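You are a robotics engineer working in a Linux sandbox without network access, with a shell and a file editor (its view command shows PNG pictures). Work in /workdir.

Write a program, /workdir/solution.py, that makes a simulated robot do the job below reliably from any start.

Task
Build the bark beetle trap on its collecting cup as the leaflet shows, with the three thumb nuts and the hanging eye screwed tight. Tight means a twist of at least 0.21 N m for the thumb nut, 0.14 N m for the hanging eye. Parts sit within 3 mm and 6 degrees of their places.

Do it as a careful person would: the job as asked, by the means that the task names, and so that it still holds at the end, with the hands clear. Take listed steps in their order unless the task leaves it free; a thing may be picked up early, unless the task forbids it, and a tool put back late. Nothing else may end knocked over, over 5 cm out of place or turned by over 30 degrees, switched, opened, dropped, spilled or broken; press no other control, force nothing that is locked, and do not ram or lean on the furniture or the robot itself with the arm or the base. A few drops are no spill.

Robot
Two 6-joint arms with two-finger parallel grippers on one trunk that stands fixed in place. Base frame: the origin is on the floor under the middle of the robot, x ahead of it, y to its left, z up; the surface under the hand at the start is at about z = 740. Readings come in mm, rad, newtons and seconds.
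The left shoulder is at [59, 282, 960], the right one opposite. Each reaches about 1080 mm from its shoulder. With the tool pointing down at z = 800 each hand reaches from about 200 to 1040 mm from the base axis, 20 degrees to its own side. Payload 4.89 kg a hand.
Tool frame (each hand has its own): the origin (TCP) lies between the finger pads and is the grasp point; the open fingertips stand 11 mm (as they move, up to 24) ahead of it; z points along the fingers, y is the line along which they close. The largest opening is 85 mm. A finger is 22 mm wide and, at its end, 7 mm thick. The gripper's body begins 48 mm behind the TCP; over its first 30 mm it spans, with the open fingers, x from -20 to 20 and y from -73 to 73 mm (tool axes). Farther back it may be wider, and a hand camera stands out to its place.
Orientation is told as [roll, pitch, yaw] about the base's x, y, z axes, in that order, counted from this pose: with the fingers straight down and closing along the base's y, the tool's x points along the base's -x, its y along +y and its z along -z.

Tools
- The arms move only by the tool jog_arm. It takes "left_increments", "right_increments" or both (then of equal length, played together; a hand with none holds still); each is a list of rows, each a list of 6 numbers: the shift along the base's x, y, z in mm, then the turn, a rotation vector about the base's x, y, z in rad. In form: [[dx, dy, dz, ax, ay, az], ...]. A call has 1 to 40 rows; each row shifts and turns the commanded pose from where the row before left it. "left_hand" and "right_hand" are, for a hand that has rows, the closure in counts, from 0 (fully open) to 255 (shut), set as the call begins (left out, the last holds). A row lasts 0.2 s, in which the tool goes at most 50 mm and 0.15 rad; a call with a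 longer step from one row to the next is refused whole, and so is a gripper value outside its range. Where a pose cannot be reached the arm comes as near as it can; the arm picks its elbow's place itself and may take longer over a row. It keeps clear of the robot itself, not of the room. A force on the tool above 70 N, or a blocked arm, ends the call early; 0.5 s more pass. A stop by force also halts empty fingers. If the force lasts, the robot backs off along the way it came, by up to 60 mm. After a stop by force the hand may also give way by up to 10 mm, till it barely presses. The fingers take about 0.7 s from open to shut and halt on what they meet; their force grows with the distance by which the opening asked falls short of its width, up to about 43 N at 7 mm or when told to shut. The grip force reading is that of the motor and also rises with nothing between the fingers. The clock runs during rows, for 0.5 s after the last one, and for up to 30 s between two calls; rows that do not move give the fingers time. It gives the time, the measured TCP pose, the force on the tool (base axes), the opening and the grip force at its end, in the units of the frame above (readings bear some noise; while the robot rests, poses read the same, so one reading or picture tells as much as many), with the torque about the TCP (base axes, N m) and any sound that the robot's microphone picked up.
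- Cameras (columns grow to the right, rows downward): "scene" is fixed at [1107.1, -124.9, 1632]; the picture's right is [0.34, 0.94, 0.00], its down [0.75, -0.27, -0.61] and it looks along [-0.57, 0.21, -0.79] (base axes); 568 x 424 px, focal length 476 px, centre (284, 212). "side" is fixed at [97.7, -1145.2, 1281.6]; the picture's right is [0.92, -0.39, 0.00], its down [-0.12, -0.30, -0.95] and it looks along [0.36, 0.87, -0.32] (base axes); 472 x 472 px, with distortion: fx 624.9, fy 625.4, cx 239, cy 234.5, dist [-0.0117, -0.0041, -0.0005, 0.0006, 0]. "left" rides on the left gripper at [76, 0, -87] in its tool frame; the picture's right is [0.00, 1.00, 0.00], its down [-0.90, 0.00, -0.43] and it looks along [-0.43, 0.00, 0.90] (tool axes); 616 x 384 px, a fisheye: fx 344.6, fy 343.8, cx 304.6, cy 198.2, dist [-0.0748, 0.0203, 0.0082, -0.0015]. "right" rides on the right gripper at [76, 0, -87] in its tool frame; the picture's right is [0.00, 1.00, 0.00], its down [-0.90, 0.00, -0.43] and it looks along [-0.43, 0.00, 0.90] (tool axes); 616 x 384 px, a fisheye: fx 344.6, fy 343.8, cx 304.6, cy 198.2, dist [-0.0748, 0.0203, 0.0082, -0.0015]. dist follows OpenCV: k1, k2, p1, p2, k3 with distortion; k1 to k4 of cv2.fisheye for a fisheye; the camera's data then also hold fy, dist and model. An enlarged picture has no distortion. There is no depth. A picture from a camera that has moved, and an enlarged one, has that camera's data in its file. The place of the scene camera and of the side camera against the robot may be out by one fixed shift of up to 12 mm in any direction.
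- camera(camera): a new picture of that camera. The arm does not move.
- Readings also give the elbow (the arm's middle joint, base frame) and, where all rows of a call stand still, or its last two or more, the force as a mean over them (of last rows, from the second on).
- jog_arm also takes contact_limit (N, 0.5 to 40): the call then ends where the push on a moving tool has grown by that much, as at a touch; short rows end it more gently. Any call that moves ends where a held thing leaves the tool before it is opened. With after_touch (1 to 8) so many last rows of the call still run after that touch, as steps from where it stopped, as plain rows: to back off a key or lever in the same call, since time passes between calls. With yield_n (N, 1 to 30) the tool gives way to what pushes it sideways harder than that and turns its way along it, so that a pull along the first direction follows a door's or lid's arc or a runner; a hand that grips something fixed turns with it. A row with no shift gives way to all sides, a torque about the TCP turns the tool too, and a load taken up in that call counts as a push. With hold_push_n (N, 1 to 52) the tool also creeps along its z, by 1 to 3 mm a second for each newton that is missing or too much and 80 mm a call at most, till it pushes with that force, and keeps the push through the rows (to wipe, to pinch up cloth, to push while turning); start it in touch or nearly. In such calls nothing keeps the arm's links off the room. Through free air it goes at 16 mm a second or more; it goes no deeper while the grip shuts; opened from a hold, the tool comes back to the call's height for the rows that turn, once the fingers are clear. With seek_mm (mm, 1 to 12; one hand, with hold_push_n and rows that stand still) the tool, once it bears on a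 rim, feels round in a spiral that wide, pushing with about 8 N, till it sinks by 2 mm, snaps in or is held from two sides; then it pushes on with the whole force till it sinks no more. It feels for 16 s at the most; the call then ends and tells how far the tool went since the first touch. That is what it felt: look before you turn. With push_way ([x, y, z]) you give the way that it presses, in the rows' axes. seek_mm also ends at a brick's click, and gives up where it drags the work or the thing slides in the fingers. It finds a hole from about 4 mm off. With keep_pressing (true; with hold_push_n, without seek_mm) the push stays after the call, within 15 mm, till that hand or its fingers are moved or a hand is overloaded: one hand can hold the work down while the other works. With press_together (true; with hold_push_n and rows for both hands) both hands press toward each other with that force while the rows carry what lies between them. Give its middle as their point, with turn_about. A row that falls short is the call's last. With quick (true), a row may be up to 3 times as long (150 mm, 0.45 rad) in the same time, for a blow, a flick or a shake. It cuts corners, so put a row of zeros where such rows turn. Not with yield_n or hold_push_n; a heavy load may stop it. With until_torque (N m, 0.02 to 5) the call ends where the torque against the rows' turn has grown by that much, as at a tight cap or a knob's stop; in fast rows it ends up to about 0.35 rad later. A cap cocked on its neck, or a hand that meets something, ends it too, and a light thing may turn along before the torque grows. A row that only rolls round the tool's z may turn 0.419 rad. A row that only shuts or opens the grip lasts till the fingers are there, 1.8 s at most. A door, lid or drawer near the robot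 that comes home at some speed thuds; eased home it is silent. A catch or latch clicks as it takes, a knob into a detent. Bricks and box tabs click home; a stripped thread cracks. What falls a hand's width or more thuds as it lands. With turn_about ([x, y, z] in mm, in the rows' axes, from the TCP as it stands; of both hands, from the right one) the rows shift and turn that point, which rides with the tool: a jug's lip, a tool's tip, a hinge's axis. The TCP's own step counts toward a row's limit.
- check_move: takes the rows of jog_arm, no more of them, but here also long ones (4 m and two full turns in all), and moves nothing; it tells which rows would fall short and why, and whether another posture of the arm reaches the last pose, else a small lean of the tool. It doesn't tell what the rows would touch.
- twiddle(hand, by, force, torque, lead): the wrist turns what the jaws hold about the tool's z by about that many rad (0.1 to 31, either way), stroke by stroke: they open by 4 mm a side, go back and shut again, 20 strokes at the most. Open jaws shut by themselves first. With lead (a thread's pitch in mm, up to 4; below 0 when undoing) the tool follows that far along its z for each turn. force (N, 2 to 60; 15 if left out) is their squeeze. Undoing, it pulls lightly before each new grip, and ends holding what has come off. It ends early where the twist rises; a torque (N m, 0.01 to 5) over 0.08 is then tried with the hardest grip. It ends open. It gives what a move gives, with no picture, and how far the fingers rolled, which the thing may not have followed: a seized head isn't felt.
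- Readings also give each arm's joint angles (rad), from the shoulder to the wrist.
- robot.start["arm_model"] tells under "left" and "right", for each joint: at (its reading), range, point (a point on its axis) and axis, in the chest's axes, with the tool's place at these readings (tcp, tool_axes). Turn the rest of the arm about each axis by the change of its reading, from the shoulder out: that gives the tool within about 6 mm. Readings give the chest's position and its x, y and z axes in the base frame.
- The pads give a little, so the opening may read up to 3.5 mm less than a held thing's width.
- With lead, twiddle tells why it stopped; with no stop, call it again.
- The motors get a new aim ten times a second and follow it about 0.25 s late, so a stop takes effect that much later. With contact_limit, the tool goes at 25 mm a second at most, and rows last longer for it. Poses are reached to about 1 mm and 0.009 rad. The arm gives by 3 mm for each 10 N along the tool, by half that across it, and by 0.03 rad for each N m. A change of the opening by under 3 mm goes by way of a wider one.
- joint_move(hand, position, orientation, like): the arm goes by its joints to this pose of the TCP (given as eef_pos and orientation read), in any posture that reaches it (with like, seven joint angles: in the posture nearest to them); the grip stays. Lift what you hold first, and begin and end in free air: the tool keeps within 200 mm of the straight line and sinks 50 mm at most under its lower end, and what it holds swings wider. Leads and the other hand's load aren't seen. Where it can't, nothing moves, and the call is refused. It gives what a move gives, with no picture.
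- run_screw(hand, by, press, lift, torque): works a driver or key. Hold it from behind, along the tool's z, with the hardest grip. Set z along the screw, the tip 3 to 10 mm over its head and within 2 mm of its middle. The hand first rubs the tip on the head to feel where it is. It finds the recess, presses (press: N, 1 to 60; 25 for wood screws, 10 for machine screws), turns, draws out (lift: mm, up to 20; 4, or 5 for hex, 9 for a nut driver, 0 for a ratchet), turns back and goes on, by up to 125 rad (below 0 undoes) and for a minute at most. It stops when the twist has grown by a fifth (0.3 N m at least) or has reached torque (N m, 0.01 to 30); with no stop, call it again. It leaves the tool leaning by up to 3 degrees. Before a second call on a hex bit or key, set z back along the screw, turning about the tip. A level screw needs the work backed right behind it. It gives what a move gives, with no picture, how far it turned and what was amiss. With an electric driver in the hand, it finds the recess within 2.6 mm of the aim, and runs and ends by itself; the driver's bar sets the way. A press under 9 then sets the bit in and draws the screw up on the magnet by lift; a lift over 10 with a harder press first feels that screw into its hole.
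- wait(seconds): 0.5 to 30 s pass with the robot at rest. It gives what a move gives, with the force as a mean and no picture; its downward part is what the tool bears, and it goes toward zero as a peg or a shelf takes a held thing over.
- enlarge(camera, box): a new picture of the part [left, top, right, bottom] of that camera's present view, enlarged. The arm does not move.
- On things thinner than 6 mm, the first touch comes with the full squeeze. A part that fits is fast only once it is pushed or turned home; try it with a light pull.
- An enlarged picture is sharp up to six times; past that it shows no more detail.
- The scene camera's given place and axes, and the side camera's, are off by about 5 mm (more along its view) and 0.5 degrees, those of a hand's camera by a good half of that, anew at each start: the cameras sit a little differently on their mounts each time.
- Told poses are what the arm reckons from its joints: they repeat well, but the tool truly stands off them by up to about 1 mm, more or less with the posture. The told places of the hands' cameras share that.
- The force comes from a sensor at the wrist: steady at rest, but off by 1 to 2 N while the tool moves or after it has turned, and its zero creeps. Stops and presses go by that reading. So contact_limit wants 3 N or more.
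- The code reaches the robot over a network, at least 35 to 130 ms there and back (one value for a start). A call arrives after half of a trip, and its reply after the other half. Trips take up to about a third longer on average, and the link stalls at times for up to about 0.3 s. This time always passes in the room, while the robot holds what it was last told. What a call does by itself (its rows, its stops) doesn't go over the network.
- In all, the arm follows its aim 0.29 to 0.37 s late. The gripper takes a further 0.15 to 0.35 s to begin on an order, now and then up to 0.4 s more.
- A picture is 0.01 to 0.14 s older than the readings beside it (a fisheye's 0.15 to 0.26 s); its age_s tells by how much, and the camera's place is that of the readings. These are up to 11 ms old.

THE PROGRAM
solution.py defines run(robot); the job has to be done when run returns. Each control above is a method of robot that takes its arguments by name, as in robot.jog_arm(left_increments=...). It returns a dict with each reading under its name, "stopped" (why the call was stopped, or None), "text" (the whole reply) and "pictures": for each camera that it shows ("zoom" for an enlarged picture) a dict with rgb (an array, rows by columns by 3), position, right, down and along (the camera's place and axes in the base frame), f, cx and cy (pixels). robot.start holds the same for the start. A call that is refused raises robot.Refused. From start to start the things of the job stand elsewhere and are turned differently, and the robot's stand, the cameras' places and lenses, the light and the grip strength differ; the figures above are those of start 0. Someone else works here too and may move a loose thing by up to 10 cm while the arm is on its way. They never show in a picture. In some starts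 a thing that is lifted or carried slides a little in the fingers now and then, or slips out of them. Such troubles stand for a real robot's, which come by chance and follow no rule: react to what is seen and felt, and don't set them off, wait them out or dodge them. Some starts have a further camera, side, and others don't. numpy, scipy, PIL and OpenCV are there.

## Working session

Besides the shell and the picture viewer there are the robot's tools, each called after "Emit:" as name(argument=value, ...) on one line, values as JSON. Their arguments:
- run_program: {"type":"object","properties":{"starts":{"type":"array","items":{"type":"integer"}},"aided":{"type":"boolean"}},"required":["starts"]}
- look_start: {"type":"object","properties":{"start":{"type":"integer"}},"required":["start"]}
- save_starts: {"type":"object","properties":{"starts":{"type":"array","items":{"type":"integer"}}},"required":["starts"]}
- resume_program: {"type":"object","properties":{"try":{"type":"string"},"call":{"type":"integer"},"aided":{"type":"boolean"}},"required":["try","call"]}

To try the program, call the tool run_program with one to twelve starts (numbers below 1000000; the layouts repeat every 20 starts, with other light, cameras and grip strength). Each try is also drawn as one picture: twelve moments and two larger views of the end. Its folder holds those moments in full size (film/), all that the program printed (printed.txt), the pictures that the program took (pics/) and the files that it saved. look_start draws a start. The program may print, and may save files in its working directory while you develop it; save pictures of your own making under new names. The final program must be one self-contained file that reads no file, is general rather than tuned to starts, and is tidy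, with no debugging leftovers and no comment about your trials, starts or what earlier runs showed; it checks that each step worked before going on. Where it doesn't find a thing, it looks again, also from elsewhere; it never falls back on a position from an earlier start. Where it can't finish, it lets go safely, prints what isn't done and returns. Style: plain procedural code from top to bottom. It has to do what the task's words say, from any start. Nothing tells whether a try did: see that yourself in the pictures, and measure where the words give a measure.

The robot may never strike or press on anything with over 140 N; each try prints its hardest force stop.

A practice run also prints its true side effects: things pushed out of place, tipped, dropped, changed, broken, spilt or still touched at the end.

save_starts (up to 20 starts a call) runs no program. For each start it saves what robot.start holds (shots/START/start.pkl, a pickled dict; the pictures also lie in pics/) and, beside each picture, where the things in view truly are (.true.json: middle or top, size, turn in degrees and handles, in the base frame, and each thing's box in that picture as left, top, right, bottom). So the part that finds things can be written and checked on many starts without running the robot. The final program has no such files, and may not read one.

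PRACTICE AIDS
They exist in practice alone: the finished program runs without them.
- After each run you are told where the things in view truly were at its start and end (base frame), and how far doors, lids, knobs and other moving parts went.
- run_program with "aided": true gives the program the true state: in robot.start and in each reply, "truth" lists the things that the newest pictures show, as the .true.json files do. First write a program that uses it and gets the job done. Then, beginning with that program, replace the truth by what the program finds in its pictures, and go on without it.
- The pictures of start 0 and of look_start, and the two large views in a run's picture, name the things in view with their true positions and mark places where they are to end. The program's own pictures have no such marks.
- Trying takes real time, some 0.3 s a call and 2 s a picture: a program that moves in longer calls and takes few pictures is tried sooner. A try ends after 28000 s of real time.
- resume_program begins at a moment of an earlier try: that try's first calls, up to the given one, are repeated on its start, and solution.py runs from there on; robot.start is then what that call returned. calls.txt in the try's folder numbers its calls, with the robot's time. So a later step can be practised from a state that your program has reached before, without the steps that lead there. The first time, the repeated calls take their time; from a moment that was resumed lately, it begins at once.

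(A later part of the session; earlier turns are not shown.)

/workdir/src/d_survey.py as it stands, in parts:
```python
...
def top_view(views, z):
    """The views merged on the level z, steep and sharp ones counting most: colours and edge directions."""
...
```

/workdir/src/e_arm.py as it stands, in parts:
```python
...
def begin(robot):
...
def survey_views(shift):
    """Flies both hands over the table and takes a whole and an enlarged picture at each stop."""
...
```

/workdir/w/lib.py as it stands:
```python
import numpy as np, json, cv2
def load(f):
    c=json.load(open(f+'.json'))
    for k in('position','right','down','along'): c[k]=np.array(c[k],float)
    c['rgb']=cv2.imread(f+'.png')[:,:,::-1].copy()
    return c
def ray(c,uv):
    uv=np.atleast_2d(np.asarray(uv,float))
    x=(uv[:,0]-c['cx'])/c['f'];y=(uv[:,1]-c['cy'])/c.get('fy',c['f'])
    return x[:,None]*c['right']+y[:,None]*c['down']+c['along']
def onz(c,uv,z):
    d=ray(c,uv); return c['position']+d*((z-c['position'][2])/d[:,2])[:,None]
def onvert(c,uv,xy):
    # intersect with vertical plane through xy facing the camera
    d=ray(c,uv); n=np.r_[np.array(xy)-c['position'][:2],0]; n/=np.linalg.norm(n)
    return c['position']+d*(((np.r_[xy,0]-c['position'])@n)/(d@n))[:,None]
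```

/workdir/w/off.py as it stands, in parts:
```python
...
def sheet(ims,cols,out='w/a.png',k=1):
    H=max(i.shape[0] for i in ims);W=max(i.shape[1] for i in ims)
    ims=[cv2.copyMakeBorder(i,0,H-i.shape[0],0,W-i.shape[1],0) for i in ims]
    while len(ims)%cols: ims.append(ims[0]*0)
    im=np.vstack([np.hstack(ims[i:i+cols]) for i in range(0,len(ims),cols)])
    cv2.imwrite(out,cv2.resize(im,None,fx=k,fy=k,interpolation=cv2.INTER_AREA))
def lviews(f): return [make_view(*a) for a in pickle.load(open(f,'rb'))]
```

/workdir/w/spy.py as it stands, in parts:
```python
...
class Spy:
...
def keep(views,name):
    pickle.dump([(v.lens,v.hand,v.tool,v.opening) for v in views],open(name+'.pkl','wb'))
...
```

```bash
cd /workdir; for f in w/build.sh w/ck.sh w/log.sh w/spy.py w/x.py w/y.py w/det.py w/off.py w/ed.py w/fv.py w/mont.py; do echo "### $f"; cat $f; done; ls runs; nproc; free -g
```

```text
### w/build.sh
#!/bin/bash
# build.sh [extra files]
cd /workdir; cat src/[a-y]_*.py "$@" > solution.py; python3 -m py_compile solution.py
### w/ck.sh
#!/bin/bash
# ck.sh runfolder step : build with that checkpoint embedded
cd /workdir
python3 -c "
import zlib,base64,pickle
b=open('runs/$1/ck$2.pkl','rb').read(); print('call',pickle.loads(b)['calls'])
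open('w/ck.py','w').write('CK=%r\n'%base64.b64encode(zlib.compress(b)))"
bash w/build.sh w/spy.py w/ck.py ${3:-w/x.py}
### w/log.sh
#!/bin/bash
# log.sh run n [from]
f=$(ls -d /workdir/runs/$1*)/log.txt
if [ -n "$3" ]; then awk -v a=$3 '$1>=a' $f | head -n $2; else tail -n $2 $f; fi | sed 's/[a-z]* joints allow[^]]*]//; s/_increments//; s/jog_arm //; s/0\.0,/0/g; s/, / /g' | cut -c1-${W:-300}
### w/spy.py
import pickle, time, traceback
np.set_printoptions(precision=2,suppress=True,linewidth=200)
class Spy:
    def __init__(s,r): s.r=r; s.start=r.start; s.Refused=r.Refused; s.n=0; s.f=open('log.txt','w')
    def __getattr__(s,name):
        def call(**k):
            s.n+=1
            o=getattr(s.r,name)(**k)
            h=k.get('hand') or k.get('camera') or ('left' if 'left_increments' in k else 'right')
            kk={a:((len(b),np.sum(b,0).round(2).tolist()) if a.endswith('increments') else b) for a,b in k.items()}
            txt=' '.join(l for l in o['text'].split('\n') if not l.startswith(('left_','right_','chest','time')))
            print(s.n,name,kk,'->',*([o.get('time')]+[o.get(h+'_'+q) for q in('eef_pos','orientation','ft_force','moment','opening')] if name not in('camera','enlarge') else []),txt[:400] if name not in('camera','enlarge') else '',file=s.f,flush=True)
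            return o
        return call
def keep(views,name):
    pickle.dump([(v.lens,v.hand,v.tool,v.opening) for v in views],open(name+'.pkl','wb'))
_fit=fit; NF=[0]
def fit(views,form,frame,freedom,screens=(),pivot=None,near=False):
    r=_fit(views,form,frame,freedom,screens,pivot,near); NF[0]+=1
    who=traceback.extract_stack()[-2].name; v=views
    name=f'fit{job.robot.n:03d}_{NF[0]:03d}_{who}'
    P=pose(frame[:3,3]) if pivot is None else pivot
    print(' ',name,f'{r[1]:.2f}',step_between(np.eye(4),inverse(P)@r[0]@inverse(frame)@P)*(1,1,1,1e3,1e3,1e3))
    pickle.dump(((v.lens,v.hand,v.tool,v.opening),form,frame,freedom,screens,pivot,dict(job.mount),r),open(name+'.pkl','wb'))
    return r
def checkpoint(i):
    print('checkpoint',i,'call',job.robot.n,'t',job.reading['time'],'cpu',round(time.process_time()))
    d={k:v for k,v in vars(job).items() if k not in('robot','candidates','lens','reading')}
    d['lens']={h:dict(job.lens[h],rgb=job.lens[h]['rgb'][...,:0]) for h in HANDS}; d['step']=i; d['calls']=job.robot.n
    d['reading']={k:v for k,v in job.reading.items() if k!='pictures'}
    pickle.dump(d,open(f'ck{i}.pkl','wb'))
def restore(robot,text):
    import zlib,base64
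    vars(job).update(pickle.loads(zlib.decompress(base64.b64decode(text)))); job.robot=Spy(robot); job.robot.n=job.calls
CK=None
### w/x.py
def run(robot):
    if CK: restore(robot,CK)
    else:
        begin(Spy(robot))
        views=survey_views((0,0))
        job.parts=recognise(views,list(COUNT),[])
        for p in job.parts: print(p.kind,middle_of(p).round(),round(p.score,2),end='; ')
        job.cup=[p for p in job.parts if p.kind=='cup'][0]
        job.step=-1; job.stack_top=90
        checkpoint(-1)
    if job.step<0:
        for h in HANDS:
            m=job.mount[h]; calibrate(h); print('mount',step_between(m,job.mount[h])*(1,1,1,1e3,1e3,1e3),'cup',step_between(np.eye(4),job.cup.frame)*(1,1,1,1e3,1e3,1e3))
    for i,(kind,seat) in enumerate(leaflet_steps()):
        if i<job.step: continue
        checkpoint(i)
        plans=[plan_transfer(p,job.cup.frame@seat) for p in job.parts if p.kind==kind]
        plan=min(plans,key=lambda p:p.cost)
        print(kind,[round(p.cost,2) for p in plans],plan.hand,middle_of(plan.part),'tilt',lean_of(plan.grip@DOWN).__round__(2),'grip',plan.grip[:2,3],plan.grip[:2,0])
        pick(plan); print('  opening',job.reading[plan.hand+'_opening'])
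        job.stack_top=seat[2,3]+2
        put(plan.hand,plan.part,seat)
        g=inverse(plan.part.hold); print('  y-angle',np.degrees(np.arctan2(g[1,1],g[0,1]))%180)
        if kind=='nut':
            job.held=plan; checkpoint(100); break
### w/y.py
def screw(hand,part,top):
    kind=part.kind; width=GRIP[kind][0]; wide=40 if kind=='nut' else 52
    def roll(): return job.reading[hand+'_joint angles'][-1]
    def st(s): print(s,round(job.reading['time'],1),'z',(inverse(job.cup.frame)@tool_now(hand)@part.hold)[2,3].round(1),'roll',round(roll(),2),job.reading[hand+'_ft_force'],job.reading[hand+'_moment'][2],job.reading[hand+'_opening'],job.reading['stopped'] or '')
    def turn(a,step,pre=[],**k):
        n=int(abs(a)/step)+1
        return play(hand,pre+[[0,0,0,*(job.aim[hand][:3,2]*a/n)]]*n,**k)
    def see():
        f=tool_now(hand)@part.hold
        f=fit(look(hand,[f[:3,3]+(0,0,8)],30),CLOSE_SHAPES[kind],f,(1,1,2,.01,.01,.2)); print('   seen',(inverse(job.cup.frame)@f[0])[:3,3],round(f[1],2),time.strftime('%X'))
    feel_towards(hand,up(-18)@job.aim[hand],4.0,1.5); st('touch')
    turn(2.75-roll(),.3,until_torque=0.1); st('fwd')
    stroke=5.5 if kind=='nut' else np.pi
    for i in range(20):
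        turn(-stroke,.4,[REST,[0,0,-stroke/6.28,0,0,0]],opening=wide); st('back')
        if i%3==0: see()
        turn(stroke,.25,[REST],opening=width-3,until_torque=0.1); st('fwd')
        if job.reading['stopped']: break
    if roll()>1: turn(-np.pi,.4,[REST],opening=wide)
    else: set_fingers(hand,wide)
    st('open'); see(); m0=job.reading[hand+'_moment'][2]
    set_fingers(hand,0); st('shut')
    for i in range(10):
        turn(.04,.05); st('step')
        if job.reading[hand+'_moment'][2]-m0>top: break
    set_fingers(hand,wide); st('open'); see()
    rise(hand)
    view=look(hand,apply(job.cup.frame,SKINS['cup']),5)
    f,q=fit(view,trap_shape(),job.cup.frame,(1,1,.3,.002,.002,.1),pivot=job.cup.frame@pose(part.seat[:3,3])); set_cup(f)
def run(robot):
    restore(robot,CK); print(time.strftime('%X'))
    GRIP['nut']=(28,7.5)
    screw(job.held.hand,job.held.part,.3)
    eye=[p for p in job.parts if p.kind=='eye'][0]; eye.frame=pose((683,-338,740))
    for (kind,seat),top in zip(leaflet_steps()[17:],(.5,1,.6)):
      try:
        if kind=='eye':
            travel('right',tool_pose((683,-338,860)),opening=85); v=look('right',[(683,-338,760)],40)
            eye.frame=search(v,SHAPES['eye'],resting_poses('eye',False,(683,-338),740,.1),12)[1]
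        plan=min([plan_transfer(p,job.cup.frame@seat,(0,)) for p in job.parts if p.kind==kind],key=lambda p:p.cost)
        pick(plan); job.stack_top=seat[2,3]+2; hand,part=plan.hand,plan.part
        if kind=='nut': put(hand,part,seat)
        else:
            cost,frame,h=best_delivery(hand,kind,job.cup.frame@seat,inverse(part.hold),obstacles()); part.seat=inverse(job.cup.frame)@frame
            t=lambda z: job.cup.frame@up(z)@part.seat@inverse(part.hold)
            travel(hand,t(22)@pose((-16,0,0))); measure_hold(hand,part)
            v=look(hand,[frame[:3,3]],25); roof=job.fitted[-1]
            f,q=fit(v,SHAPES['roof'],roof.frame,(2,2,.5,.002,.002,1e-4),[(SHAPES['eye'],tool_now(hand)@part.hold)]); set_cup(f@inverse(roof.seat))
            move(hand,aim_for(hand,t(14)))
        screw(hand,part,top)
      except Exception: traceback.print_exc(); rise('right')
### w/det.py
exec(open('/workdir/w/off.py').read())
import pickle,re
ims=[]
for d in sys.argv[1:]:
    s=int(re.search(r'start(\d+)',d)[1])%20
    t0=time.time()
    views=[make_view(*a) for a in pickle.load(open(d+'/survey.pkl','rb'))]
    parts=recognise(views,list(COUNT),[])
    o=f'{d[-12:]} {time.time()-t0:.0f}s '
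    for kind in COUNT:
        P=[p for p in parts if p.kind==kind]
        o+=f'\n  {kind}' if kind in SMALL else f' {kind}'
        if len(P)<COUNT[kind]: o+=' MISSING'
        for c in P:
            m=middle_of(c)
            t=min(ALLT[str(s)],key=lambda t:np.linalg.norm(t['centre'][:2]-m[:2])); dd=np.linalg.norm(t['centre'][:2]-m[:2])
            ok=kind in t['name'] and dd<(25 if kind in LARGE else 8) if kind not in('nut','eye','roof') else dd>15
            o+=f" {c.score:.2f}"+'L'*c.lying+('' if ok else f'WRONG({m[0]:.0f},{m[1]:.0f})')
        if kind in SMALL:
            if P: T=np.array([np.median(c.tints,axis=0) for c in P]); o+=f' tint{T.min(0)}{T.max(0)}'
            C=sorted([c for c in job.candidates if c.kind==kind and all(apart(c.frame,p.frame)>15 for p in P)],key=lambda c:-c.score)
            o+=' | '+' '.join(f"{c.score:.2f}"+'L'*c.lying+('(taken)' if taken(middle_of(c)[:2],parts,None) else '(%.0f,%.0f)'%tuple(middle_of(c)[:2])) for c in C[:2])
    print(o)
    im=np.uint8(top_view(views,760).colour[...,::-1]).copy()
    im[cv2.Canny(job.trays*255,50,100)>0]=(255,0,255)
    if len(job.leaflet): im[map_cells(job.leaflet)]=(0,0,255); cv2.line(im,*[tuple(int(x) for x in map_cells(job.leaflet[i])[::-1]) for i in(0,30)],(0,0,255),2)
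    for p in parts: im[map_cells(apply(p.frame,SKINS[p.kind]))]=(255,255,0)
    im=im[::-1,::-1].copy()
    for p in parts:
        r,c=map_cells(middle_of(p)); cv2.putText(im,p.kind,(int(MAP_SIZE[1]-c+10),int(MAP_SIZE[0]-r)),0,.6,(0,255,255),1)
    ims.append(cv2.resize(im,None,fx=.6,fy=.6,interpolation=cv2.INTER_AREA))
while len(ims)%3: ims.append(ims[0]*0)
cv2.imwrite('w/a.png',np.vstack([np.hstack(ims[i:i+3]) for i in range(0,len(ims),3)]))
### w/off.py
import sys,glob,json,time; sys.path.insert(0,'/workdir/w')
from lib import load
exec(''.join(open(f).read() for f in sorted(glob.glob('/workdir/src/[a-y]_*.py'))))
np.set_printoptions(precision=2,suppress=True,linewidth=200)
MOUNT=np.eye(4); MOUNT[:3]=np.array([[0,1,0],[-.9025,0,-.4306],[-.4306,0,.9025],[76.3,0,-86.8]]).T
job.mount={h:MOUNT.copy() for h in HANDS}
def lview(f,hand=None,opening=85):
    p=load(f); hand=hand or f.split('_')[-1]
    v=make_view(p,hand,np.eye(4),opening); v.tool=v.told@inverse(MOUNT); return v
ALLT=json.load(open('/workdir/w/allt.json'))
import pickle
job.base={'left':np.array([60,420,960.]),'right':np.array([60,-420,960.])}
def draw(v,items,k=1,spacing=2.5):
    im=cv2.resize(v.rgb[...,::-1],None,fx=k,fy=k,interpolation=cv2.INTER_CUBIC)
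    for form,f in items:
        for s in edges_in_view(v,form,f,spacing)[1]: cv2.circle(im,tuple(int(round(16*((x+.5)*k-.5))) for x in s),12,(0,0,255),-1,cv2.LINE_AA,4)
    return im
def sheet(ims,cols,out='w/a.png',k=1):
    H=max(i.shape[0] for i in ims);W=max(i.shape[1] for i in ims)
    ims=[cv2.copyMakeBorder(i,0,H-i.shape[0],0,W-i.shape[1],0) for i in ims]
    while len(ims)%cols: ims.append(ims[0]*0)
    im=np.vstack([np.hstack(ims[i:i+cols]) for i in range(0,len(ims),cols)])
    cv2.imwrite(out,cv2.resize(im,None,fx=k,fy=k,interpolation=cv2.INTER_AREA))
def lviews(f): return [make_view(*a) for a in pickle.load(open(f,'rb'))]
### w/ed.py
def sub(f,*pairs):
    s=open('/workdir/'+f).read()
    for a,b in pairs:
        assert a in s,(f,a); s=s.replace(a,b)
    open('/workdir/'+f,'w').write(s)
def redef(f,name,text):
    import re
    s=open('/workdir/'+f).read(); a=s.index('def '+name+'('); m=re.search(r'\n\n\n(?=\S|$)',s[a:]); b=a+m.end()
    open('/workdir/'+f,'w').write(s[:a]+(text.strip('\n')+'\n\n\n' if text.strip() else '')+s[b:])
### w/fv.py
exec(open('/workdir/w/off.py').read())
# fv.py cols scale files
ims=[]
for f in sys.argv[3:]:
    a,form,frame,freedom,screens,pivot,job.mount,r=pickle.load(open(f,'rb'))
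    im=draw(make_view(*a),[(form,r[0])],spacing=2.5); cv2.putText(im,f.split('/')[-1][3:-4]+f' {r[1]:.2f}',(3,22),0,.8,(0,255,255),2); ims.append(im)
sheet(ims,int(sys.argv[1]),k=float(sys.argv[2]))
### w/mont.py
import sys,cv2,numpy as np
# mont.py out cols scale rot files...
out,cols,sc,rot=sys.argv[1],int(sys.argv[2]),float(sys.argv[3]),int(sys.argv[4])
ims=[]
for f in sys.argv[5:]:
    im=cv2.imread(f)
    if rot: im=im[::-1,::-1].copy()
    im=cv2.resize(im,None,fx=sc,fy=sc,interpolation=cv2.INTER_AREA if sc<1 else cv2.INTER_CUBIC)
    cv2.putText(im,f.split('/')[-1][:-4],(3,14),0,0.45,(0,255,255),1)
    ims.append(im)
H=max(i.shape[0] for i in ims);W=max(i.shape[1] for i in ims)
ims=[cv2.copyMakeBorder(i,0,H-i.shape[0],0,W-i.shape[1],0) for i in ims]
while len(ims)%cols: ims.append(ims[0]*0)
cv2.imwrite(out,np.vstack([np.hstack(ims[i:i+cols]) for i in range(0,len(ims),cols)]))
002_start0
003_start0
004_start0
005_start0
006_start0
007_start0
007_start1
007_start2
007_start3
007_start4
007_start5
007_start6
007_start7
007_start8
007_start9
008_start12
008_start14
008_start15
008_start16
008_start17
008_start6
009_start0
010_start0
011_start0
011_start2
011_start4
012_start0
013_start0
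014_start0
015_start0
016_start0
017_start0
018_start0
019_start0
020_start0
2
               total        used        free      shared  buff/cache   available
Mem:               3           0           3           0           0           3
Swap:              0           0           0
```

View /workdir/start0/pics/000_scene.png

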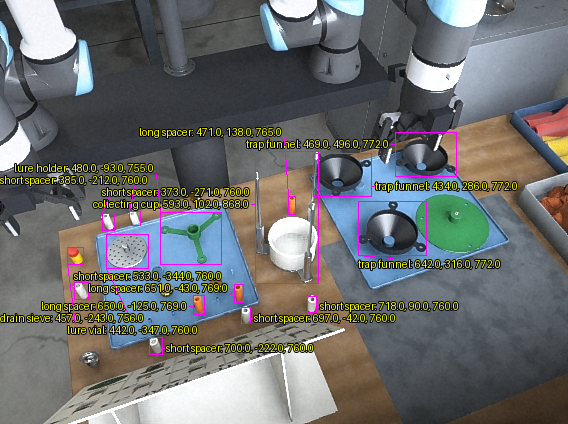

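```bash
cd /workdir; cat > w/s.py <<'EOF'
def run(robot):
    begin(Spy(robot))
    pickle.dump(robot.start,open('start.pkl','wb'))
    views=survey_views((0,0))
    keep(views,'survey')
EOF
bash w/build.sh w/spy.py w/s.py; df -h /workdir | tail -1; python3 -c "
import json
A=json.load(open('w/allt.json'))
for t in A['0']: print({k:v for k,v in t.items() if k!='box'})
" | cut -c1-200
```

```text
/dev/vda        252G  2.4G   79G   3% /
{'name': 'collecting cup', 'centre': [593.0, 102.0, 868.0], 'size': [151.0, 135.0, 257.0], 'yaw': -85.0, 'tilt': 0, 'foot_top_z': [740.0, 997.0]}
{'name': 'trap funnel', 'centre': [469.0, 496.0, 772.0], 'size': [142.0, 136.0, 56.0], 'yaw': -59.0, 'tilt': 0, 'foot_top_z': [744.0, 800.0]}
{'name': 'trap funnel', 'centre': [434.0, 286.0, 772.0], 'size': [142.0, 136.0, 56.0], 'yaw': -1.0, 'tilt': 0, 'foot_top_z': [744.0, 800.0]}
{'name': 'trap funnel', 'centre': [642.0, 316.0, 772.0], 'size': [142.0, 136.0, 56.0], 'yaw': -59.0, 'tilt': 0, 'foot_top_z': [744.0, 800.0]}
{'name': 'short spacer', 'centre': [373.0, -271.0, 760.0], 'size': [16.0, 16.0, 40.0], 'yaw': -12.0, 'tilt': 0, 'foot_top_z': [740.0, 780.0]}
{'name': 'short spacer', 'centre': [533.0, -344.0, 760.0], 'size': [16.0, 16.0, 40.0], 'yaw': -145.0, 'tilt': 0, 'foot_top_z': [740.0, 780.0]}
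{'name': 'short spacer', 'centre': [700.0, -222.0, 760.0], 'size': [16.0, 16.0, 40.0], 'yaw': 40.0, 'tilt': 0, 'foot_top_z': [740.0, 780.0]}
{'name': 'short spacer', 'centre': [718.0, 90.0, 760.0], 'size': [16.0, 16.0, 40.0], 'yaw': -171.0, 'tilt': 0, 'foot_top_z': [740.0, 780.0]}
{'name': 'short spacer', 'centre': [385.0, -212.0, 760.0], 'size': [16.0, 16.0, 40.0], 'yaw': -143.0, 'tilt': 0, 'foot_top_z': [740.0, 780.0]}
{'name': 'short spacer', 'centre': [697.0, -42.0, 760.0], 'size': [16.0, 16.0, 40.0], 'yaw': 12.0, 'tilt': 0, 'foot_top_z': [740.0, 780.0]}
{'name': 'long spacer', 'centre': [650.0, -125.0, 769.0], 'size': [16.0, 16.0, 50.0], 'yaw': 139.0, 'tilt': 0, 'foot_top_z': [744.0, 794.0]}
{'name': 'long spacer', 'centre': [471.0, 138.0, 765.0], 'size': [16.0, 16.0, 50.0], 'yaw': -16.0, 'tilt': 0, 'foot_top_z': [740.0, 790.0]}
{'name': 'long spacer', 'centre': [651.0, -43.0, 769.0], 'size': [16.0, 16.0, 50.0], 'yaw': 111.0, 'tilt': 0, 'foot_top_z': [744.0, 794.0]}
{'name': 'drain sieve', 'centre': [457.0, -243.0, 756.0], 'size': [88.0, 88.0, 24.0], 'yaw': -90.0, 'tilt': 0, 'foot_top_z': [744.0, 768.0]}
{'name': 'lure holder', 'centre': [480.0, -93.0, 755.0], 'size': [142.0, 126.0, 22.0], 'yaw': -90.0, 'tilt': 0, 'foot_top_z': [744.0, 766.0]}
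{'name': 'lure vial', 'centre': [442.0, -347.0, 760.0], 'size': [20.0, 20.0, 40.0], 'yaw': -11.0, 'tilt': 0, 'foot_top_z': [740.0, 780.0]}
```

Emit:
run_program(starts=[21,23,25,27,28,29,30,31,33,38,39])

```text
start 21: the program ran to its end; ended at 28 s after 37 calls; force stops 0; side effects: none; picture: runs/021_start21/film.png
truly, at the start (base frame, mm): collecting cup middle [527.0, 1.0, 868.0], turned 85.0 degrees; trap funnel middle [470.0, 403.0, 772.0], turned 54.0 degrees; trap funnel middle [455.0, 192.0, 772.0], turned 151.0 degrees; trap funnel middle [697.0, 212.0, 772.0], turned -60.0 degrees; short spacer middle [806.0, 68.0, 760.0], turned 54.0 degrees; short spacer middle [429.0, -274.0, 760.0], turned 148.0 degrees; short spacer middle [753.0, -261.0, 760.0], turned 17.0 degrees; short spacer middle [704.0, -358.0, 764.0], turned 150.0 degrees; short spacer middle [695.0, -253.0, 764.0], turned -23.0 degrees; short spacer middle [577.0, -450.0, 760.0], turned 158.0 degrees; long spacer middle [669.0, -414.0, 765.0], turned -35.0 degrees; long spacer middle [635.0, -87.0, 765.0], turned 29.0 degrees; long spacer middle [420.0, -22.0, 765.0], turned 77.0 degrees; drain sieve middle [495.0, -358.0, 756.0], turned -136.0 degrees; lure holder middle [530.0, -193.0, 755.0], turned -90.0 degrees; lure vial middle [675.0, -17.0, 760.0], turned -78.0 degrees
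truly, at the end (base frame, mm): collecting cup middle [527.0, 1.0, 868.0], turned 85.0 degrees; trap funnel middle [470.0, 403.0, 772.0], turned 54.0 degrees; trap funnel middle [455.0, 192.0, 772.0], turned 151.0 degrees; trap funnel middle [697.0, 212.0, 772.0], turned -60.0 degrees; short spacer middle [806.0, 68.0, 760.0], turned 54.0 degrees; short spacer middle [429.0, -274.0, 760.0], turned 148.0 degrees; short spacer middle [753.0, -261.0, 760.0], turned 17.0 degrees; short spacer middle [704.0, -358.0, 764.0], turned 150.0 degrees; short spacer middle [695.0, -253.0, 764.0], turned -23.0 degrees; short spacer middle [577.0, -450.0, 760.0], turned 158.0 degrees; long spacer middle [669.0, -414.0, 765.0], turned -35.0 degrees; long spacer middle [635.0, -87.0, 765.0], turned 29.0 degrees; long spacer middle [420.0, -22.0, 765.0], turned 77.0 degrees; drain sieve middle [495.0, -358.0, 756.0], turned -136.0 degrees; lure holder middle [530.0, -193.0, 755.0], turned -90.0 degrees; lure vial middle [675.0, -17.0, 760.0], turned -78.0 degrees

start 23: the program ran to its end; ended at 28 s after 37 calls; force stops 0; side effects: none; picture: runs/021_start23/film.png
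truly, at the start (base frame, mm): collecting cup middle [548.0, 10.0, 868.0], turned -91.0 degrees; trap funnel middle [467.0, 395.0, 772.0], turned -62.0 degrees; trap funnel middle [414.0, 185.0, 772.0], turned 101.0 degrees; trap funnel middle [630.0, 205.0, 772.0], turned -62.0 degrees; short spacer middle [356.0, -289.0, 760.0], turned 84.0 degrees; short spacer middle [702.0, -397.0, 760.0], turned 54.0 degrees; short spacer middle [524.0, -445.0, 760.0], turned 111.0 degrees; short spacer middle [689.0, -49.0, 760.0], turned -145.0 degrees; short spacer middle [563.0, -451.0, 760.0], turned -18.0 degrees; short spacer middle [689.0, -190.0, 760.0], turned -153.0 degrees; long spacer middle [438.0, 37.0, 765.0], turned -143.0 degrees; long spacer middle [604.0, -462.0, 765.0], turned -122.0 degrees; long spacer middle [392.0, -438.0, 765.0], turned 179.0 degrees; drain sieve middle [457.0, -343.0, 756.0], turned -90.0 degrees; lure holder middle [481.0, -193.0, 755.0], turned -90.0 degrees; lure vial middle [482.0, -440.0, 760.0], turned 58.0 degrees
truly, at the end (base frame, mm): collecting cup middle [548.0, 10.0, 868.0], turned -91.0 degrees; trap funnel middle [467.0, 395.0, 772.0], turned -62.0 degrees; trap funnel middle [414.0, 185.0, 772.0], turned 101.0 degrees; trap funnel middle [630.0, 205.0, 772.0], turned -62.0 degrees; short spacer middle [356.0, -289.0, 760.0], turned 84.0 degrees; short spacer middle [702.0, -397.0, 760.0], turned 54.0 degrees; short spacer middle [524.0, -445.0, 760.0], turned 111.0 degrees; short spacer middle [689.0, -49.0, 760.0], turned -145.0 degrees; short spacer middle [563.0, -451.0, 760.0], turned -18.0 degrees; short spacer middle [689.0, -190.0, 760.0], turned -153.0 degrees; long spacer middle [438.0, 37.0, 765.0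], turned -143.0 degrees; long spacer middle [604.0, -462.0, 765.0], turned -122.0 degrees; long spacer middle [392.0, -438.0, 765.0], turned 179.0 degrees; drain sieve middle [457.0, -343.0, 756.0], turned -90.0 degrees; lure holder middle [481.0, -193.0, 755.0], turned -90.0 degrees; lure vial middle [482.0, -440.0, 760.0], turned 58.0 degrees

start 25: the program ran to its end; ended at 26 s after 37 calls; force stops 0; side effects: none; picture: runs/021_start25/film.png
truly, at the start (base frame, mm): collecting cup middle [681.0, -19.0, 868.0], turned 3.0 degrees; trap funnel middle [634.0, 405.0, 772.0], turned -65.0 degrees; trap funnel middle [620.0, 233.0, 772.0], turned -65.0 degrees; trap funnel middle [788.0, 209.0, 772.0], turned -65.0 degrees; short spacer middle [811.0, 11.0, 760.0], turned -154.0 degrees; short spacer middle [710.0, -301.0, 764.0], turned 119.0 degrees; short spacer middle [535.0, 45.0, 760.0], turned -26.0 degrees; short spacer middle [516.0, -169.0, 760.0], turned -110.0 degrees; short spacer middle [859.0, -376.0, 760.0], turned -37.0 degrees; short spacer middle [518.0, -345.0, 747.0], turned 87.0 degrees; long spacer middle [513.0, -227.0, 765.0], turned -45.0 degrees; long spacer middle [885.0, 49.0, 765.0], turned 58.0 degrees; long spacer middle [692.0, -433.0, 765.0], turned 166.0 degrees; drain sieve middle [607.0, -343.0, 756.0], turned -90.0 degrees; lure holder middle [631.0, -193.0, 755.0], turned -90.0 degrees; lure vial middle [535.0, -73.0, 760.0], turned -87.0 degrees
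truly, at the end (base frame, mm): collecting cup middle [681.0, -19.0, 868.0], turned 3.0 degrees; trap funnel middle [634.0, 405.0, 772.0], turned -65.0 degrees; trap funnel middle [620.0, 233.0, 772.0], turned -65.0 degrees; trap funnel middle [788.0, 209.0, 772.0], turned -65.0 degrees; short spacer middle [811.0, 11.0, 760.0], turned -154.0 degrees; short spacer middle [710.0, -301.0, 764.0], turned 119.0 degrees; short spacer middle [535.0, 45.0, 760.0], turned -26.0 degrees; short spacer middle [516.0, -169.0, 760.0], turned -110.0 degrees; short spacer middle [859.0, -376.0, 760.0], turned -37.0 degrees; short spacer middle [518.0, -345.0, 747.0], turned 87.0 degrees; long spacer middle [513.0, -227.0, 765.0], turned -45.0 degrees; long spacer middle [885.0, 49.0, 765.0], turned 58.0 degrees; long spacer middle [692.0, -433.0, 765.0], turned 166.0 degrees; drain sieve middle [607.0, -343.0, 756.0], turned -90.0 degrees; lure holder middle [631.0, -193.0, 755.0], turned -90.0 degrees; lure vial middle [535.0, -73.0, 760.0], turned -87.0 degrees

start 27: the program ran to its end; ended at 28 s after 38 calls; force stops 0; side effects: none; picture: runs/021_start27/film.png
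truly, at the start (base frame, mm): collecting cup middle [531.0, 17.0, 868.0], turned -15.0 degrees; trap funnel middle [472.0, 401.0, 772.0], turned -60.0 degrees; trap funnel middle [403.0, 206.0, 772.0], turned 165.0 degrees; trap funnel middle [667.0, 211.0, 772.0], turned 93.0 degrees; short spacer middle [626.0, -203.0, 764.0], turned 85.0 degrees; short spacer middle [694.0, -247.0, 760.0], turned -130.0 degrees; short spacer middle [669.0, 7.0, 760.0], turned -9.0 degrees; short spacer middle [539.0, -454.0, 760.0], turned -25.0 degrees; short spacer middle [603.0, -289.0, 764.0], turned -95.0 degrees; short spacer middle [578.0, -417.0, 760.0], turned 64.0 degrees; long spacer middle [732.0, 88.0, 765.0], turned -169.0 degrees; long spacer middle [374.0, -396.0, 765.0], turned 70.0 degrees; long spacer middle [635.0, -92.0, 765.0], turned 114.0 degrees; drain sieve middle [457.0, -343.0, 756.0], turned -90.0 degrees; lure holder middle [481.0, -193.0, 755.0], turned -90.0 degrees; lure vial middle [676.0, -463.0, 760.0], turned -113.0 degrees
truly, at the end (base frame, mm): collecting cup middle [531.0, 17.0, 868.0], turned -15.0 degrees; trap funnel middle [472.0, 401.0, 772.0], turned -60.0 degrees; trap funnel middle [403.0, 206.0, 772.0], turned 165.0 degrees; trap funnel middle [667.0, 211.0, 772.0], turned 93.0 degrees; short spacer middle [626.0, -203.0, 764.0], turned 85.0 degrees; short spacer middle [694.0, -247.0, 760.0], turned -130.0 degrees; short spacer middle [669.0, 7.0, 760.0], turned -9.0 degrees; short spacer middle [539.0, -454.0, 760.0], turned -25.0 degrees; short spacer middle [603.0, -289.0, 764.0], turned -95.0 degrees; short spacer middle [578.0, -417.0, 760.0], turned 64.0 degrees; long spacer middle [732.0, 88.0, 765.0], turned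 -169.0 degrees; long spacer middle [374.0, -396.0, 765.0], turned 70.0 degrees; long spacer middle [635.0, -92.0, 765.0], turned 114.0 degrees; drain sieve middle [457.0, -343.0, 756.0], turned -90.0 degrees; lure holder middle [481.0, -193.0, 755.0], turned -90.0 degrees; lure vial middle [676.0, -463.0, 760.0], turned -113.0 degrees

start 28: the program ran to its end; ended at 28 s after 37 calls; force stops 0; side effects: none; picture: runs/021_start28/film.png
truly, at the start (base frame, mm): collecting cup middle [555.0, 18.0, 868.0], turned -8.0 degrees; trap funnel middle [576.0, 407.0, 772.0], turned -62.0 degrees; trap funnel middle [569.0, 234.0, 772.0], turned -62.0 degrees; trap funnel middle [738.0, 217.0, 772.0], turned -62.0 degrees; short spacer middle [720.0, 32.0, 760.0], turned -122.0 degrees; short spacer middle [643.0, -393.0, 764.0], turned 64.0 degrees; short spacer middle [679.0, -447.0, 760.0], turned -172.0 degrees; short spacer middle [690.0, -212.0, 764.0], turned -127.0 degrees; short spacer middle [713.0, -27.0, 760.0], turned 173.0 degrees; short spacer middle [797.0, -447.0, 760.0], turned 113.0 degrees; long spacer middle [459.0, -181.0, 765.0], turned -166.0 degrees; long spacer middle [534.0, -88.0, 765.0], turned 161.0 degrees; long spacer middle [728.0, -432.0, 765.0], turned -179.0 degrees; drain sieve middle [557.0, -343.0, 756.0], turned -90.0 degrees; lure holder middle [581.0, -193.0, 755.0], turned -90.0 degrees; lure vial middle [780.0, -28.0, 760.0], turned -166.0 degrees
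truly, at the end (base frame, mm): collecting cup middle [555.0, 18.0, 868.0], turned -8.0 degrees; trap funnel middle [576.0, 407.0, 772.0], turned -62.0 degrees; trap funnel middle [569.0, 234.0, 772.0], turned -62.0 degrees; trap funnel middle [738.0, 217.0, 772.0], turned -62.0 degrees; short spacer middle [720.0, 32.0, 760.0], turned -122.0 degrees; short spacer middle [643.0, -393.0, 764.0], turned 64.0 degrees; short spacer middle [679.0, -447.0, 760.0], turned -172.0 degrees; short spacer middle [690.0, -212.0, 764.0], turned -127.0 degrees; short spacer middle [713.0, -27.0, 760.0], turned 173.0 degrees; short spacer middle [797.0, -447.0, 760.0], turned 113.0 degrees; long spacer middle [459.0, -181.0, 765.0], turned -166.0 degrees; long spacer middle [534.0, -88.0, 765.0], turned 161.0 degrees; long spacer middle [728.0, -432.0, 765.0], turned -179.0 degrees; drain sieve middle [557.0, -343.0, 756.0], turned -90.0 degrees; lure holder middle [581.0, -193.0, 755.0], turned -90.0 degrees; lure vial middle [780.0, -28.0, 760.0], turned -166.0 degrees

start 29: the program ran to its end; ended at 27 s after 37 calls; force stops 0; side effects: none; picture: runs/021_start29/film.png
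truly, at the start (base frame, mm): collecting cup middle [729.0, 59.0, 868.0], turned -118.0 degrees; trap funnel middle [692.0, 476.0, 772.0], turned -66.0 degrees; trap funnel middle [673.0, 304.0, 772.0], turned -66.0 degrees; trap funnel middle [841.0, 275.0, 772.0], turned -66.0 degrees; short spacer middle [881.0, 137.0, 760.0], turned -101.0 degrees; short spacer middle [740.0, -337.0, 764.0], turned -166.0 degrees; short spacer middle [727.0, -384.0, 760.0], turned 59.0 degrees; short spacer middle [849.0, 16.0, 760.0], turned 176.0 degrees; short spacer middle [900.0, -161.0, 760.0], turned 143.0 degrees; short spacer middle [768.0, -169.0, 764.0], turned -131.0 degrees; long spacer middle [922.0, 110.0, 765.0], turned 50.0 degrees; long spacer middle [590.0, 29.0, 765.0], turned 70.0 degrees; long spacer middle [675.0, -387.0, 765.0], turned -40.0 degrees; drain sieve middle [657.0, -293.0, 756.0], turned -90.0 degrees; lure holder middle [681.0, -143.0, 755.0], turned -90.0 degrees; lure vial middle [785.0, -393.0, 760.0], turned -2.0 degrees
truly, at the end (base frame, mm): collecting cup middle [729.0, 59.0, 868.0], turned -118.0 degrees; trap funnel middle [692.0, 476.0, 772.0], turned -66.0 degrees; trap funnel middle [673.0, 304.0, 772.0], turned -66.0 degrees; trap funnel middle [841.0, 275.0, 772.0], turned -66.0 degrees; short spacer middle [881.0, 137.0, 760.0], turned -101.0 degrees; short spacer middle [740.0, -337.0, 764.0], turned -166.0 degrees; short spacer middle [727.0, -384.0, 760.0], turned 59.0 degrees; short spacer middle [849.0, 16.0, 760.0], turned 176.0 degrees; short spacer middle [900.0, -161.0, 760.0], turned 143.0 degrees; short spacer middle [768.0, -169.0, 764.0], turned -131.0 degrees; long spacer middle [922.0, 110.0, 765.0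], turned 50.0 degrees; long spacer middle [590.0, 29.0, 765.0], turned 70.0 degrees; long spacer middle [675.0, -387.0, 765.0], turned -40.0 degrees; drain sieve middle [657.0, -293.0, 756.0], turned -90.0 degrees; lure holder middle [681.0, -143.0, 755.0], turned -90.0 degrees; lure vial middle [785.0, -393.0, 760.0], turned -2.0 degrees

start 30: the program ran to its end; ended at 30 s after 38 calls; force stops 0; side effects: none; picture: runs/021_start30/film.png
truly, at the start (base frame, mm): collecting cup middle [641.0, 11.0, 868.0], turned -89.0 degrees; trap funnel middle [475.0, 424.0, 772.0], turned -78.0 degrees; trap funnel middle [536.0, 220.0, 772.0], turned -52.0 degrees; trap funnel middle [721.0, 209.0, 772.0], turned 97.0 degrees; short spacer middle [576.0, -268.0, 764.0], turned 152.0 degrees; short spacer middle [495.0, -34.0, 760.0], turned 123.0 degrees; short spacer middle [763.0, 5.0, 760.0], turned -50.0 degrees; short spacer middle [539.0, 49.0, 760.0], turned 150.0 degrees; short spacer middle [737.0, -182.0, 760.0], turned 64.0 degrees; short spacer middle [411.0, -220.0, 760.0], turned 64.0 degrees; long spacer middle [753.0, -77.0, 765.0], turned -179.0 degrees; long spacer middle [477.0, -446.0, 765.0], turned 40.0 degrees; long spacer middle [759.0, -449.0, 765.0], turned 151.0 degrees; drain sieve middle [507.0, -343.0, 756.0], turned -90.0 degrees; lure holder middle [531.0, -193.0, 755.0], turned -90.0 degrees; lure vial middle [426.0, -164.0, 760.0], turned -129.0 degrees
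truly, at the end (base frame, mm): collecting cup middle [641.0, 11.0, 868.0], turned -89.0 degrees; trap funnel middle [475.0, 424.0, 772.0], turned -78.0 degrees; trap funnel middle [536.0, 220.0, 772.0], turned -52.0 degrees; trap funnel middle [721.0, 209.0, 772.0], turned 97.0 degrees; short spacer middle [576.0, -268.0, 764.0], turned 152.0 degrees; short spacer middle [495.0, -34.0, 760.0], turned 123.0 degrees; short spacer middle [763.0, 5.0, 760.0], turned -50.0 degrees; short spacer middle [539.0, 49.0, 760.0], turned 150.0 degrees; short spacer middle [737.0, -182.0, 760.0], turned 64.0 degrees; short spacer middle [411.0, -220.0, 760.0], turned 64.0 degrees; long spacer middle [753.0, -77.0, 765.0], turned -179.0 degrees; long spacer middle [477.0, -446.0, 765.0], turned 40.0 degrees; long spacer middle [759.0, -449.0, 765.0], turned 151.0 degrees; drain sieve middle [507.0, -343.0, 756.0], turned -90.0 degrees; lure holder middle [531.0, -193.0, 755.0], turned -90.0 degrees; lure vial middle [426.0, -164.0, 760.0], turned -129.0 degrees

start 31: the program ran to its end; ended at 28 s after 37 calls; force stops 0; side effects: none; picture: runs/021_start31/film.png
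truly, at the start (base frame, mm): collecting cup middle [524.0, -18.0, 868.0], turned -178.0 degrees; trap funnel middle [474.0, 451.0, 772.0], turned 25.0 degrees; trap funnel middle [532.0, 226.0, 772.0], turned -60.0 degrees; trap funnel middle [702.0, 216.0, 772.0], turned -60.0 degrees; short spacer middle [421.0, -120.0, 760.0], turned 69.0 degrees; short spacer middle [604.0, -417.0, 760.0], turned 33.0 degrees; short spacer middle [434.0, -294.0, 760.0], turned -23.0 degrees; short spacer middle [714.0, -326.0, 764.0], turned -126.0 degrees; short spacer middle [713.0, -158.0, 764.0], turned -41.0 degrees; short spacer middle [641.0, -154.0, 764.0], turned -16.0 degrees; long spacer middle [490.0, 81.0, 765.0], turned 70.0 degrees; long spacer middle [714.0, 65.0, 765.0], turned -132.0 degrees; long spacer middle [490.0, -441.0, 765.0], turned -1.0 degrees; drain sieve middle [507.0, -343.0, 756.0], turned -90.0 degrees; lure holder middle [529.0, -183.0, 755.0], turned -5.0 degrees; lure vial middle [756.0, -92.0, 760.0], turned 131.0 degrees
truly, at the end (base frame, mm): collecting cup middle [524.0, -18.0, 868.0], turned -178.0 degrees; trap funnel middle [474.0, 451.0, 772.0], turned 25.0 degrees; trap funnel middle [532.0, 226.0, 772.0], turned -60.0 degrees; trap funnel middle [702.0, 216.0, 772.0], turned -60.0 degrees; short spacer middle [421.0, -120.0, 760.0], turned 69.0 degrees; short spacer middle [604.0, -417.0, 760.0], turned 33.0 degrees; short spacer middle [434.0, -294.0, 760.0], turned -23.0 degrees; short spacer middle [714.0, -326.0, 764.0], turned -126.0 degrees; short spacer middle [713.0, -158.0, 764.0], turned -41.0 degrees; short spacer middle [641.0, -154.0, 764.0], turned -16.0 degrees; long spacer middle [490.0, 81.0, 765.0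], turned 70.0 degrees; long spacer middle [714.0, 65.0, 765.0], turned -132.0 degrees; long spacer middle [490.0, -441.0, 765.0], turned -1.0 degrees; drain sieve middle [507.0, -343.0, 756.0], turned -90.0 degrees; lure holder middle [529.0, -183.0, 755.0], turned -5.0 degrees; lure vial middle [756.0, -92.0, 760.0], turned 131.0 degrees

start 33: the program ran to its end; ended at 27 s after 37 calls; force stops 0; side effects: none; picture: runs/021_start33/film.png
truly, at the start (base frame, mm): collecting cup middle [626.0, 8.0, 868.0], turned -90.0 degrees; trap funnel middle [450.0, 438.0, 772.0], turned 171.0 degrees; trap funnel middle [485.0, 193.0, 772.0], turned -104.0 degrees; trap funnel middle [686.0, 229.0, 772.0], turned -59.0 degrees; short spacer middle [421.0, -252.0, 760.0], turned 162.0 degrees; short spacer middle [507.0, 6.0, 760.0], turned 139.0 degrees; short spacer middle [715.0, 8.0, 760.0], turned 14.0 degrees; short spacer middle [661.0, -138.0, 764.0], turned 18.0 degrees; short spacer middle [622.0, -154.0, 764.0], turned -126.0 degrees; short spacer middle [411.0, -304.0, 760.0], turned 151.0 degrees; long spacer middle [507.0, -446.0, 765.0], turned -139.0 degrees; long spacer middle [673.0, -91.0, 765.0], turned -110.0 degrees; long spacer middle [511.0, -36.0, 765.0], turned 5.0 degrees; drain sieve middle [507.0, -343.0, 756.0], turned -90.0 degrees; lure holder middle [530.0, -193.0, 755.0], turned -90.0 degrees; lure vial middle [456.0, -418.0, 760.0], turned 127.0 degrees
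truly, at the end (base frame, mm): collecting cup middle [626.0, 8.0, 868.0], turned -90.0 degrees; trap funnel middle [450.0, 438.0, 772.0], turned 171.0 degrees; trap funnel middle [485.0, 193.0, 772.0], turned -104.0 degrees; trap funnel middle [686.0, 229.0, 772.0], turned -59.0 degrees; short spacer middle [421.0, -252.0, 760.0], turned 162.0 degrees; short spacer middle [507.0, 6.0, 760.0], turned 139.0 degrees; short spacer middle [715.0, 8.0, 760.0], turned 14.0 degrees; short spacer middle [661.0, -138.0, 764.0], turned 18.0 degrees; short spacer middle [622.0, -154.0, 764.0], turned -126.0 degrees; short spacer middle [411.0, -304.0, 760.0], turned 151.0 degrees; long spacer middle [507.0, -446.0, 765.0], turned -139.0 degrees; long spacer middle [673.0, -91.0, 765.0], turned -110.0 degrees; long spacer middle [511.0, -36.0, 765.0], turned 5.0 degrees; drain sieve middle [507.0, -343.0, 756.0], turned -90.0 degrees; lure holder middle [530.0, -193.0, 755.0], turned -90.0 degrees; lure vial middle [456.0, -418.0, 760.0], turned 127.0 degrees

start 38: the program ran to its end; ended at 30 s after 36 calls; force stops 0; side effects: none; picture: runs/021_start38/film.png
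truly, at the start (base frame, mm): collecting cup middle [639.0, 57.0, 868.0], turned 86.0 degrees; trap funnel middle [444.0, 497.0, 772.0], turned 76.0 degrees; trap funnel middle [398.0, 274.0, 772.0], turned 137.0 degrees; trap funnel middle [641.0, 259.0, 772.0], turned -61.0 degrees; short spacer middle [428.0, 41.0, 760.0], turned 55.0 degrees; short spacer middle [601.0, -398.0, 760.0], turned 103.0 degrees; short spacer middle [583.0, -301.0, 764.0], turned -106.0 degrees; short spacer middle [393.0, 87.0, 760.0], turned -55.0 degrees; short spacer middle [385.0, -164.0, 760.0], turned -11.0 degrees; short spacer middle [687.0, -96.0, 760.0], turned -45.0 degrees; long spacer middle [533.0, -275.0, 769.0], turned 33.0 degrees; long spacer middle [662.0, -284.0, 769.0], turned -65.0 degrees; long spacer middle [561.0, -402.0, 765.0], turned 160.0 degrees; drain sieve middle [457.0, -293.0, 756.0], turned -90.0 degrees; lure holder middle [481.0, -143.0, 755.0], turned -90.0 degrees; lure vial middle [704.0, -138.0, 760.0], turned 19.0 degrees
truly, at the end (base frame, mm): collecting cup middle [639.0, 57.0, 868.0], turned 86.0 degrees; trap funnel middle [444.0, 497.0, 772.0], turned 76.0 degrees; trap funnel middle [398.0, 274.0, 772.0], turned 137.0 degrees; trap funnel middle [641.0, 259.0, 772.0], turned -61.0 degrees; short spacer middle [428.0, 41.0, 760.0], turned 55.0 degrees; short spacer middle [601.0, -398.0, 760.0], turned 103.0 degrees; short spacer middle [583.0, -301.0, 764.0], turned -106.0 degrees; short spacer middle [393.0, 87.0, 760.0], turned -55.0 degrees; short spacer middle [385.0, -164.0, 760.0], turned -11.0 degrees; short spacer middle [687.0, -96.0, 760.0], turned -45.0 degrees; long spacer middle [533.0, -275.0, 769.0], turned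 33.0 degrees; long spacer middle [662.0, -284.0, 769.0], turned -65.0 degrees; long spacer middle [561.0, -402.0, 765.0], turned 160.0 degrees; drain sieve middle [457.0, -293.0, 756.0], turned -90.0 degrees; lure holder middle [481.0, -143.0, 755.0], turned -90.0 degrees; lure vial middle [704.0, -138.0, 760.0], turned 19.0 degrees

start 39: the program ran to its end; ended at 31 s after 38 calls; force stops 0; side effects: none; picture: runs/021_start39/film.png
truly, at the start (base frame, mm): collecting cup middle [637.0, 15.0, 868.0], turned -92.0 degrees; trap funnel middle [498.0, 455.0, 772.0], turned -64.0 degrees; trap funnel middle [531.0, 229.0, 772.0], turned -63.0 degrees; trap funnel middle [701.0, 210.0, 772.0], turned -63.0 degrees; short spacer middle [412.0, -218.0, 760.0], turned 37.0 degrees; short spacer middle [448.0, 13.0, 760.0], turned 82.0 degrees; short spacer middle [745.0, -440.0, 760.0], turned -144.0 degrees; short spacer middle [628.0, -92.0, 760.0], turned 86.0 degrees; short spacer middle [578.0, -372.0, 764.0], turned -127.0 degrees; short spacer middle [483.0, -419.0, 760.0], turned 2.0 degrees; long spacer middle [588.0, -415.0, 765.0], turned 92.0 degrees; long spacer middle [737.0, -31.0, 765.0], turned -129.0 degrees; long spacer middle [653.0, -358.0, 769.0], turned 47.0 degrees; drain sieve middle [507.0, -343.0, 756.0], turned -90.0 degrees; lure holder middle [531.0, -193.0, 755.0], turned -90.0 degrees; lure vial middle [461.0, 67.0, 760.0], turned -71.0 degrees
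truly, at the end (base frame, mm): collecting cup middle [637.0, 15.0, 868.0], turned -92.0 degrees; trap funnel middle [498.0, 455.0, 772.0], turned -64.0 degrees; trap funnel middle [531.0, 229.0, 772.0], turned -63.0 degrees; trap funnel middle [701.0, 210.0, 772.0], turned -63.0 degrees; short spacer middle [412.0, -218.0, 760.0], turned 37.0 degrees; short spacer middle [448.0, 13.0, 760.0], turned 82.0 degrees; short spacer middle [745.0, -440.0, 760.0], turned -144.0 degrees; short spacer middle [628.0, -92.0, 760.0], turned 86.0 degrees; short spacer middle [578.0, -372.0, 764.0], turned -127.0 degrees; short spacer middle [483.0, -419.0, 760.0], turned 2.0 degrees; long spacer middle [588.0, -415.0, 765.0], turned 92.0 degrees; long spacer middle [737.0, -31.0, 765.0], turned -129.0 degrees; long spacer middle [653.0, -358.0, 769.0], turned 47.0 degrees; drain sieve middle [507.0, -343.0, 756.0], turned -90.0 degrees; lure holder middle [531.0, -193.0, 755.0], turned -90.0 degrees; lure vial middle [461.0, 67.0, 760.0], turned -71.0 degrees
```

```bash
cd /workdir; ls runs/021_start21 runs/021_start21/pics | head -30; S="runs/011_start0 runs/021_start21 runs/011_start2 runs/021_start23 runs/011_start4 runs/021_start25 runs/008_start6 runs/021_start27 runs/021_start28 runs/021_start29 runs/021_start30 runs/021_start31 runs/008_start12 runs/021_start33 runs/008_start14 runs/008_start15 runs/008_start16 runs/008_start17 runs/021_start38 runs/021_start39"; echo $S > w/S; python3 - <<'EOF'
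exec(open('/workdir/w/off.py').read())
ims=[]
for d in open('w/S').read().split()[:6]:
    views=lviews(d+'/survey.pkl'); print(d,len(views),[v.rgb.shape for v in views[:2]],[round(v.lens['f']) for v in views[:2]])
    ims.append(np.uint8(top_view(views,760).colour[::-1,::-1,::-1]).copy())
sheet(ims,2,k=.8)
EOF
```

```text
runs/021_start21:
calls.txt
film
film.png
log.txt
pics
printed.txt
solution.py
start.pkl
survey.pkl

runs/021_start21/pics:
000_left.json
000_left.png
000_right.json
000_right.png
000_scene.json
000_scene.png
000_side.json
000_side.png
005_left.json
005_left.png
006_zoom.json
006_zoom.png
007_right.json
007_right.png
008_zoom.json
008_zoom.png
011_left.json
011_left.png
runs/011_start0 24 [(384, 616, 3), (616, 616, 3)] [345, 799]
runs/021_start21 24 [(384, 616, 3), (616, 616, 3)] [345, 794]
runs/011_start2 24 [(384, 616, 3), (616, 616, 3)] [345, 794]
runs/021_start23 24 [(384, 616, 3), (616, 616, 3)] [345, 797]
runs/011_start4 24 [(384, 616, 3), (616, 616, 3)] [345, 796]
runs/021_start25 24 [(384, 616, 3), (616, 616, 3)] [345, 801]
```

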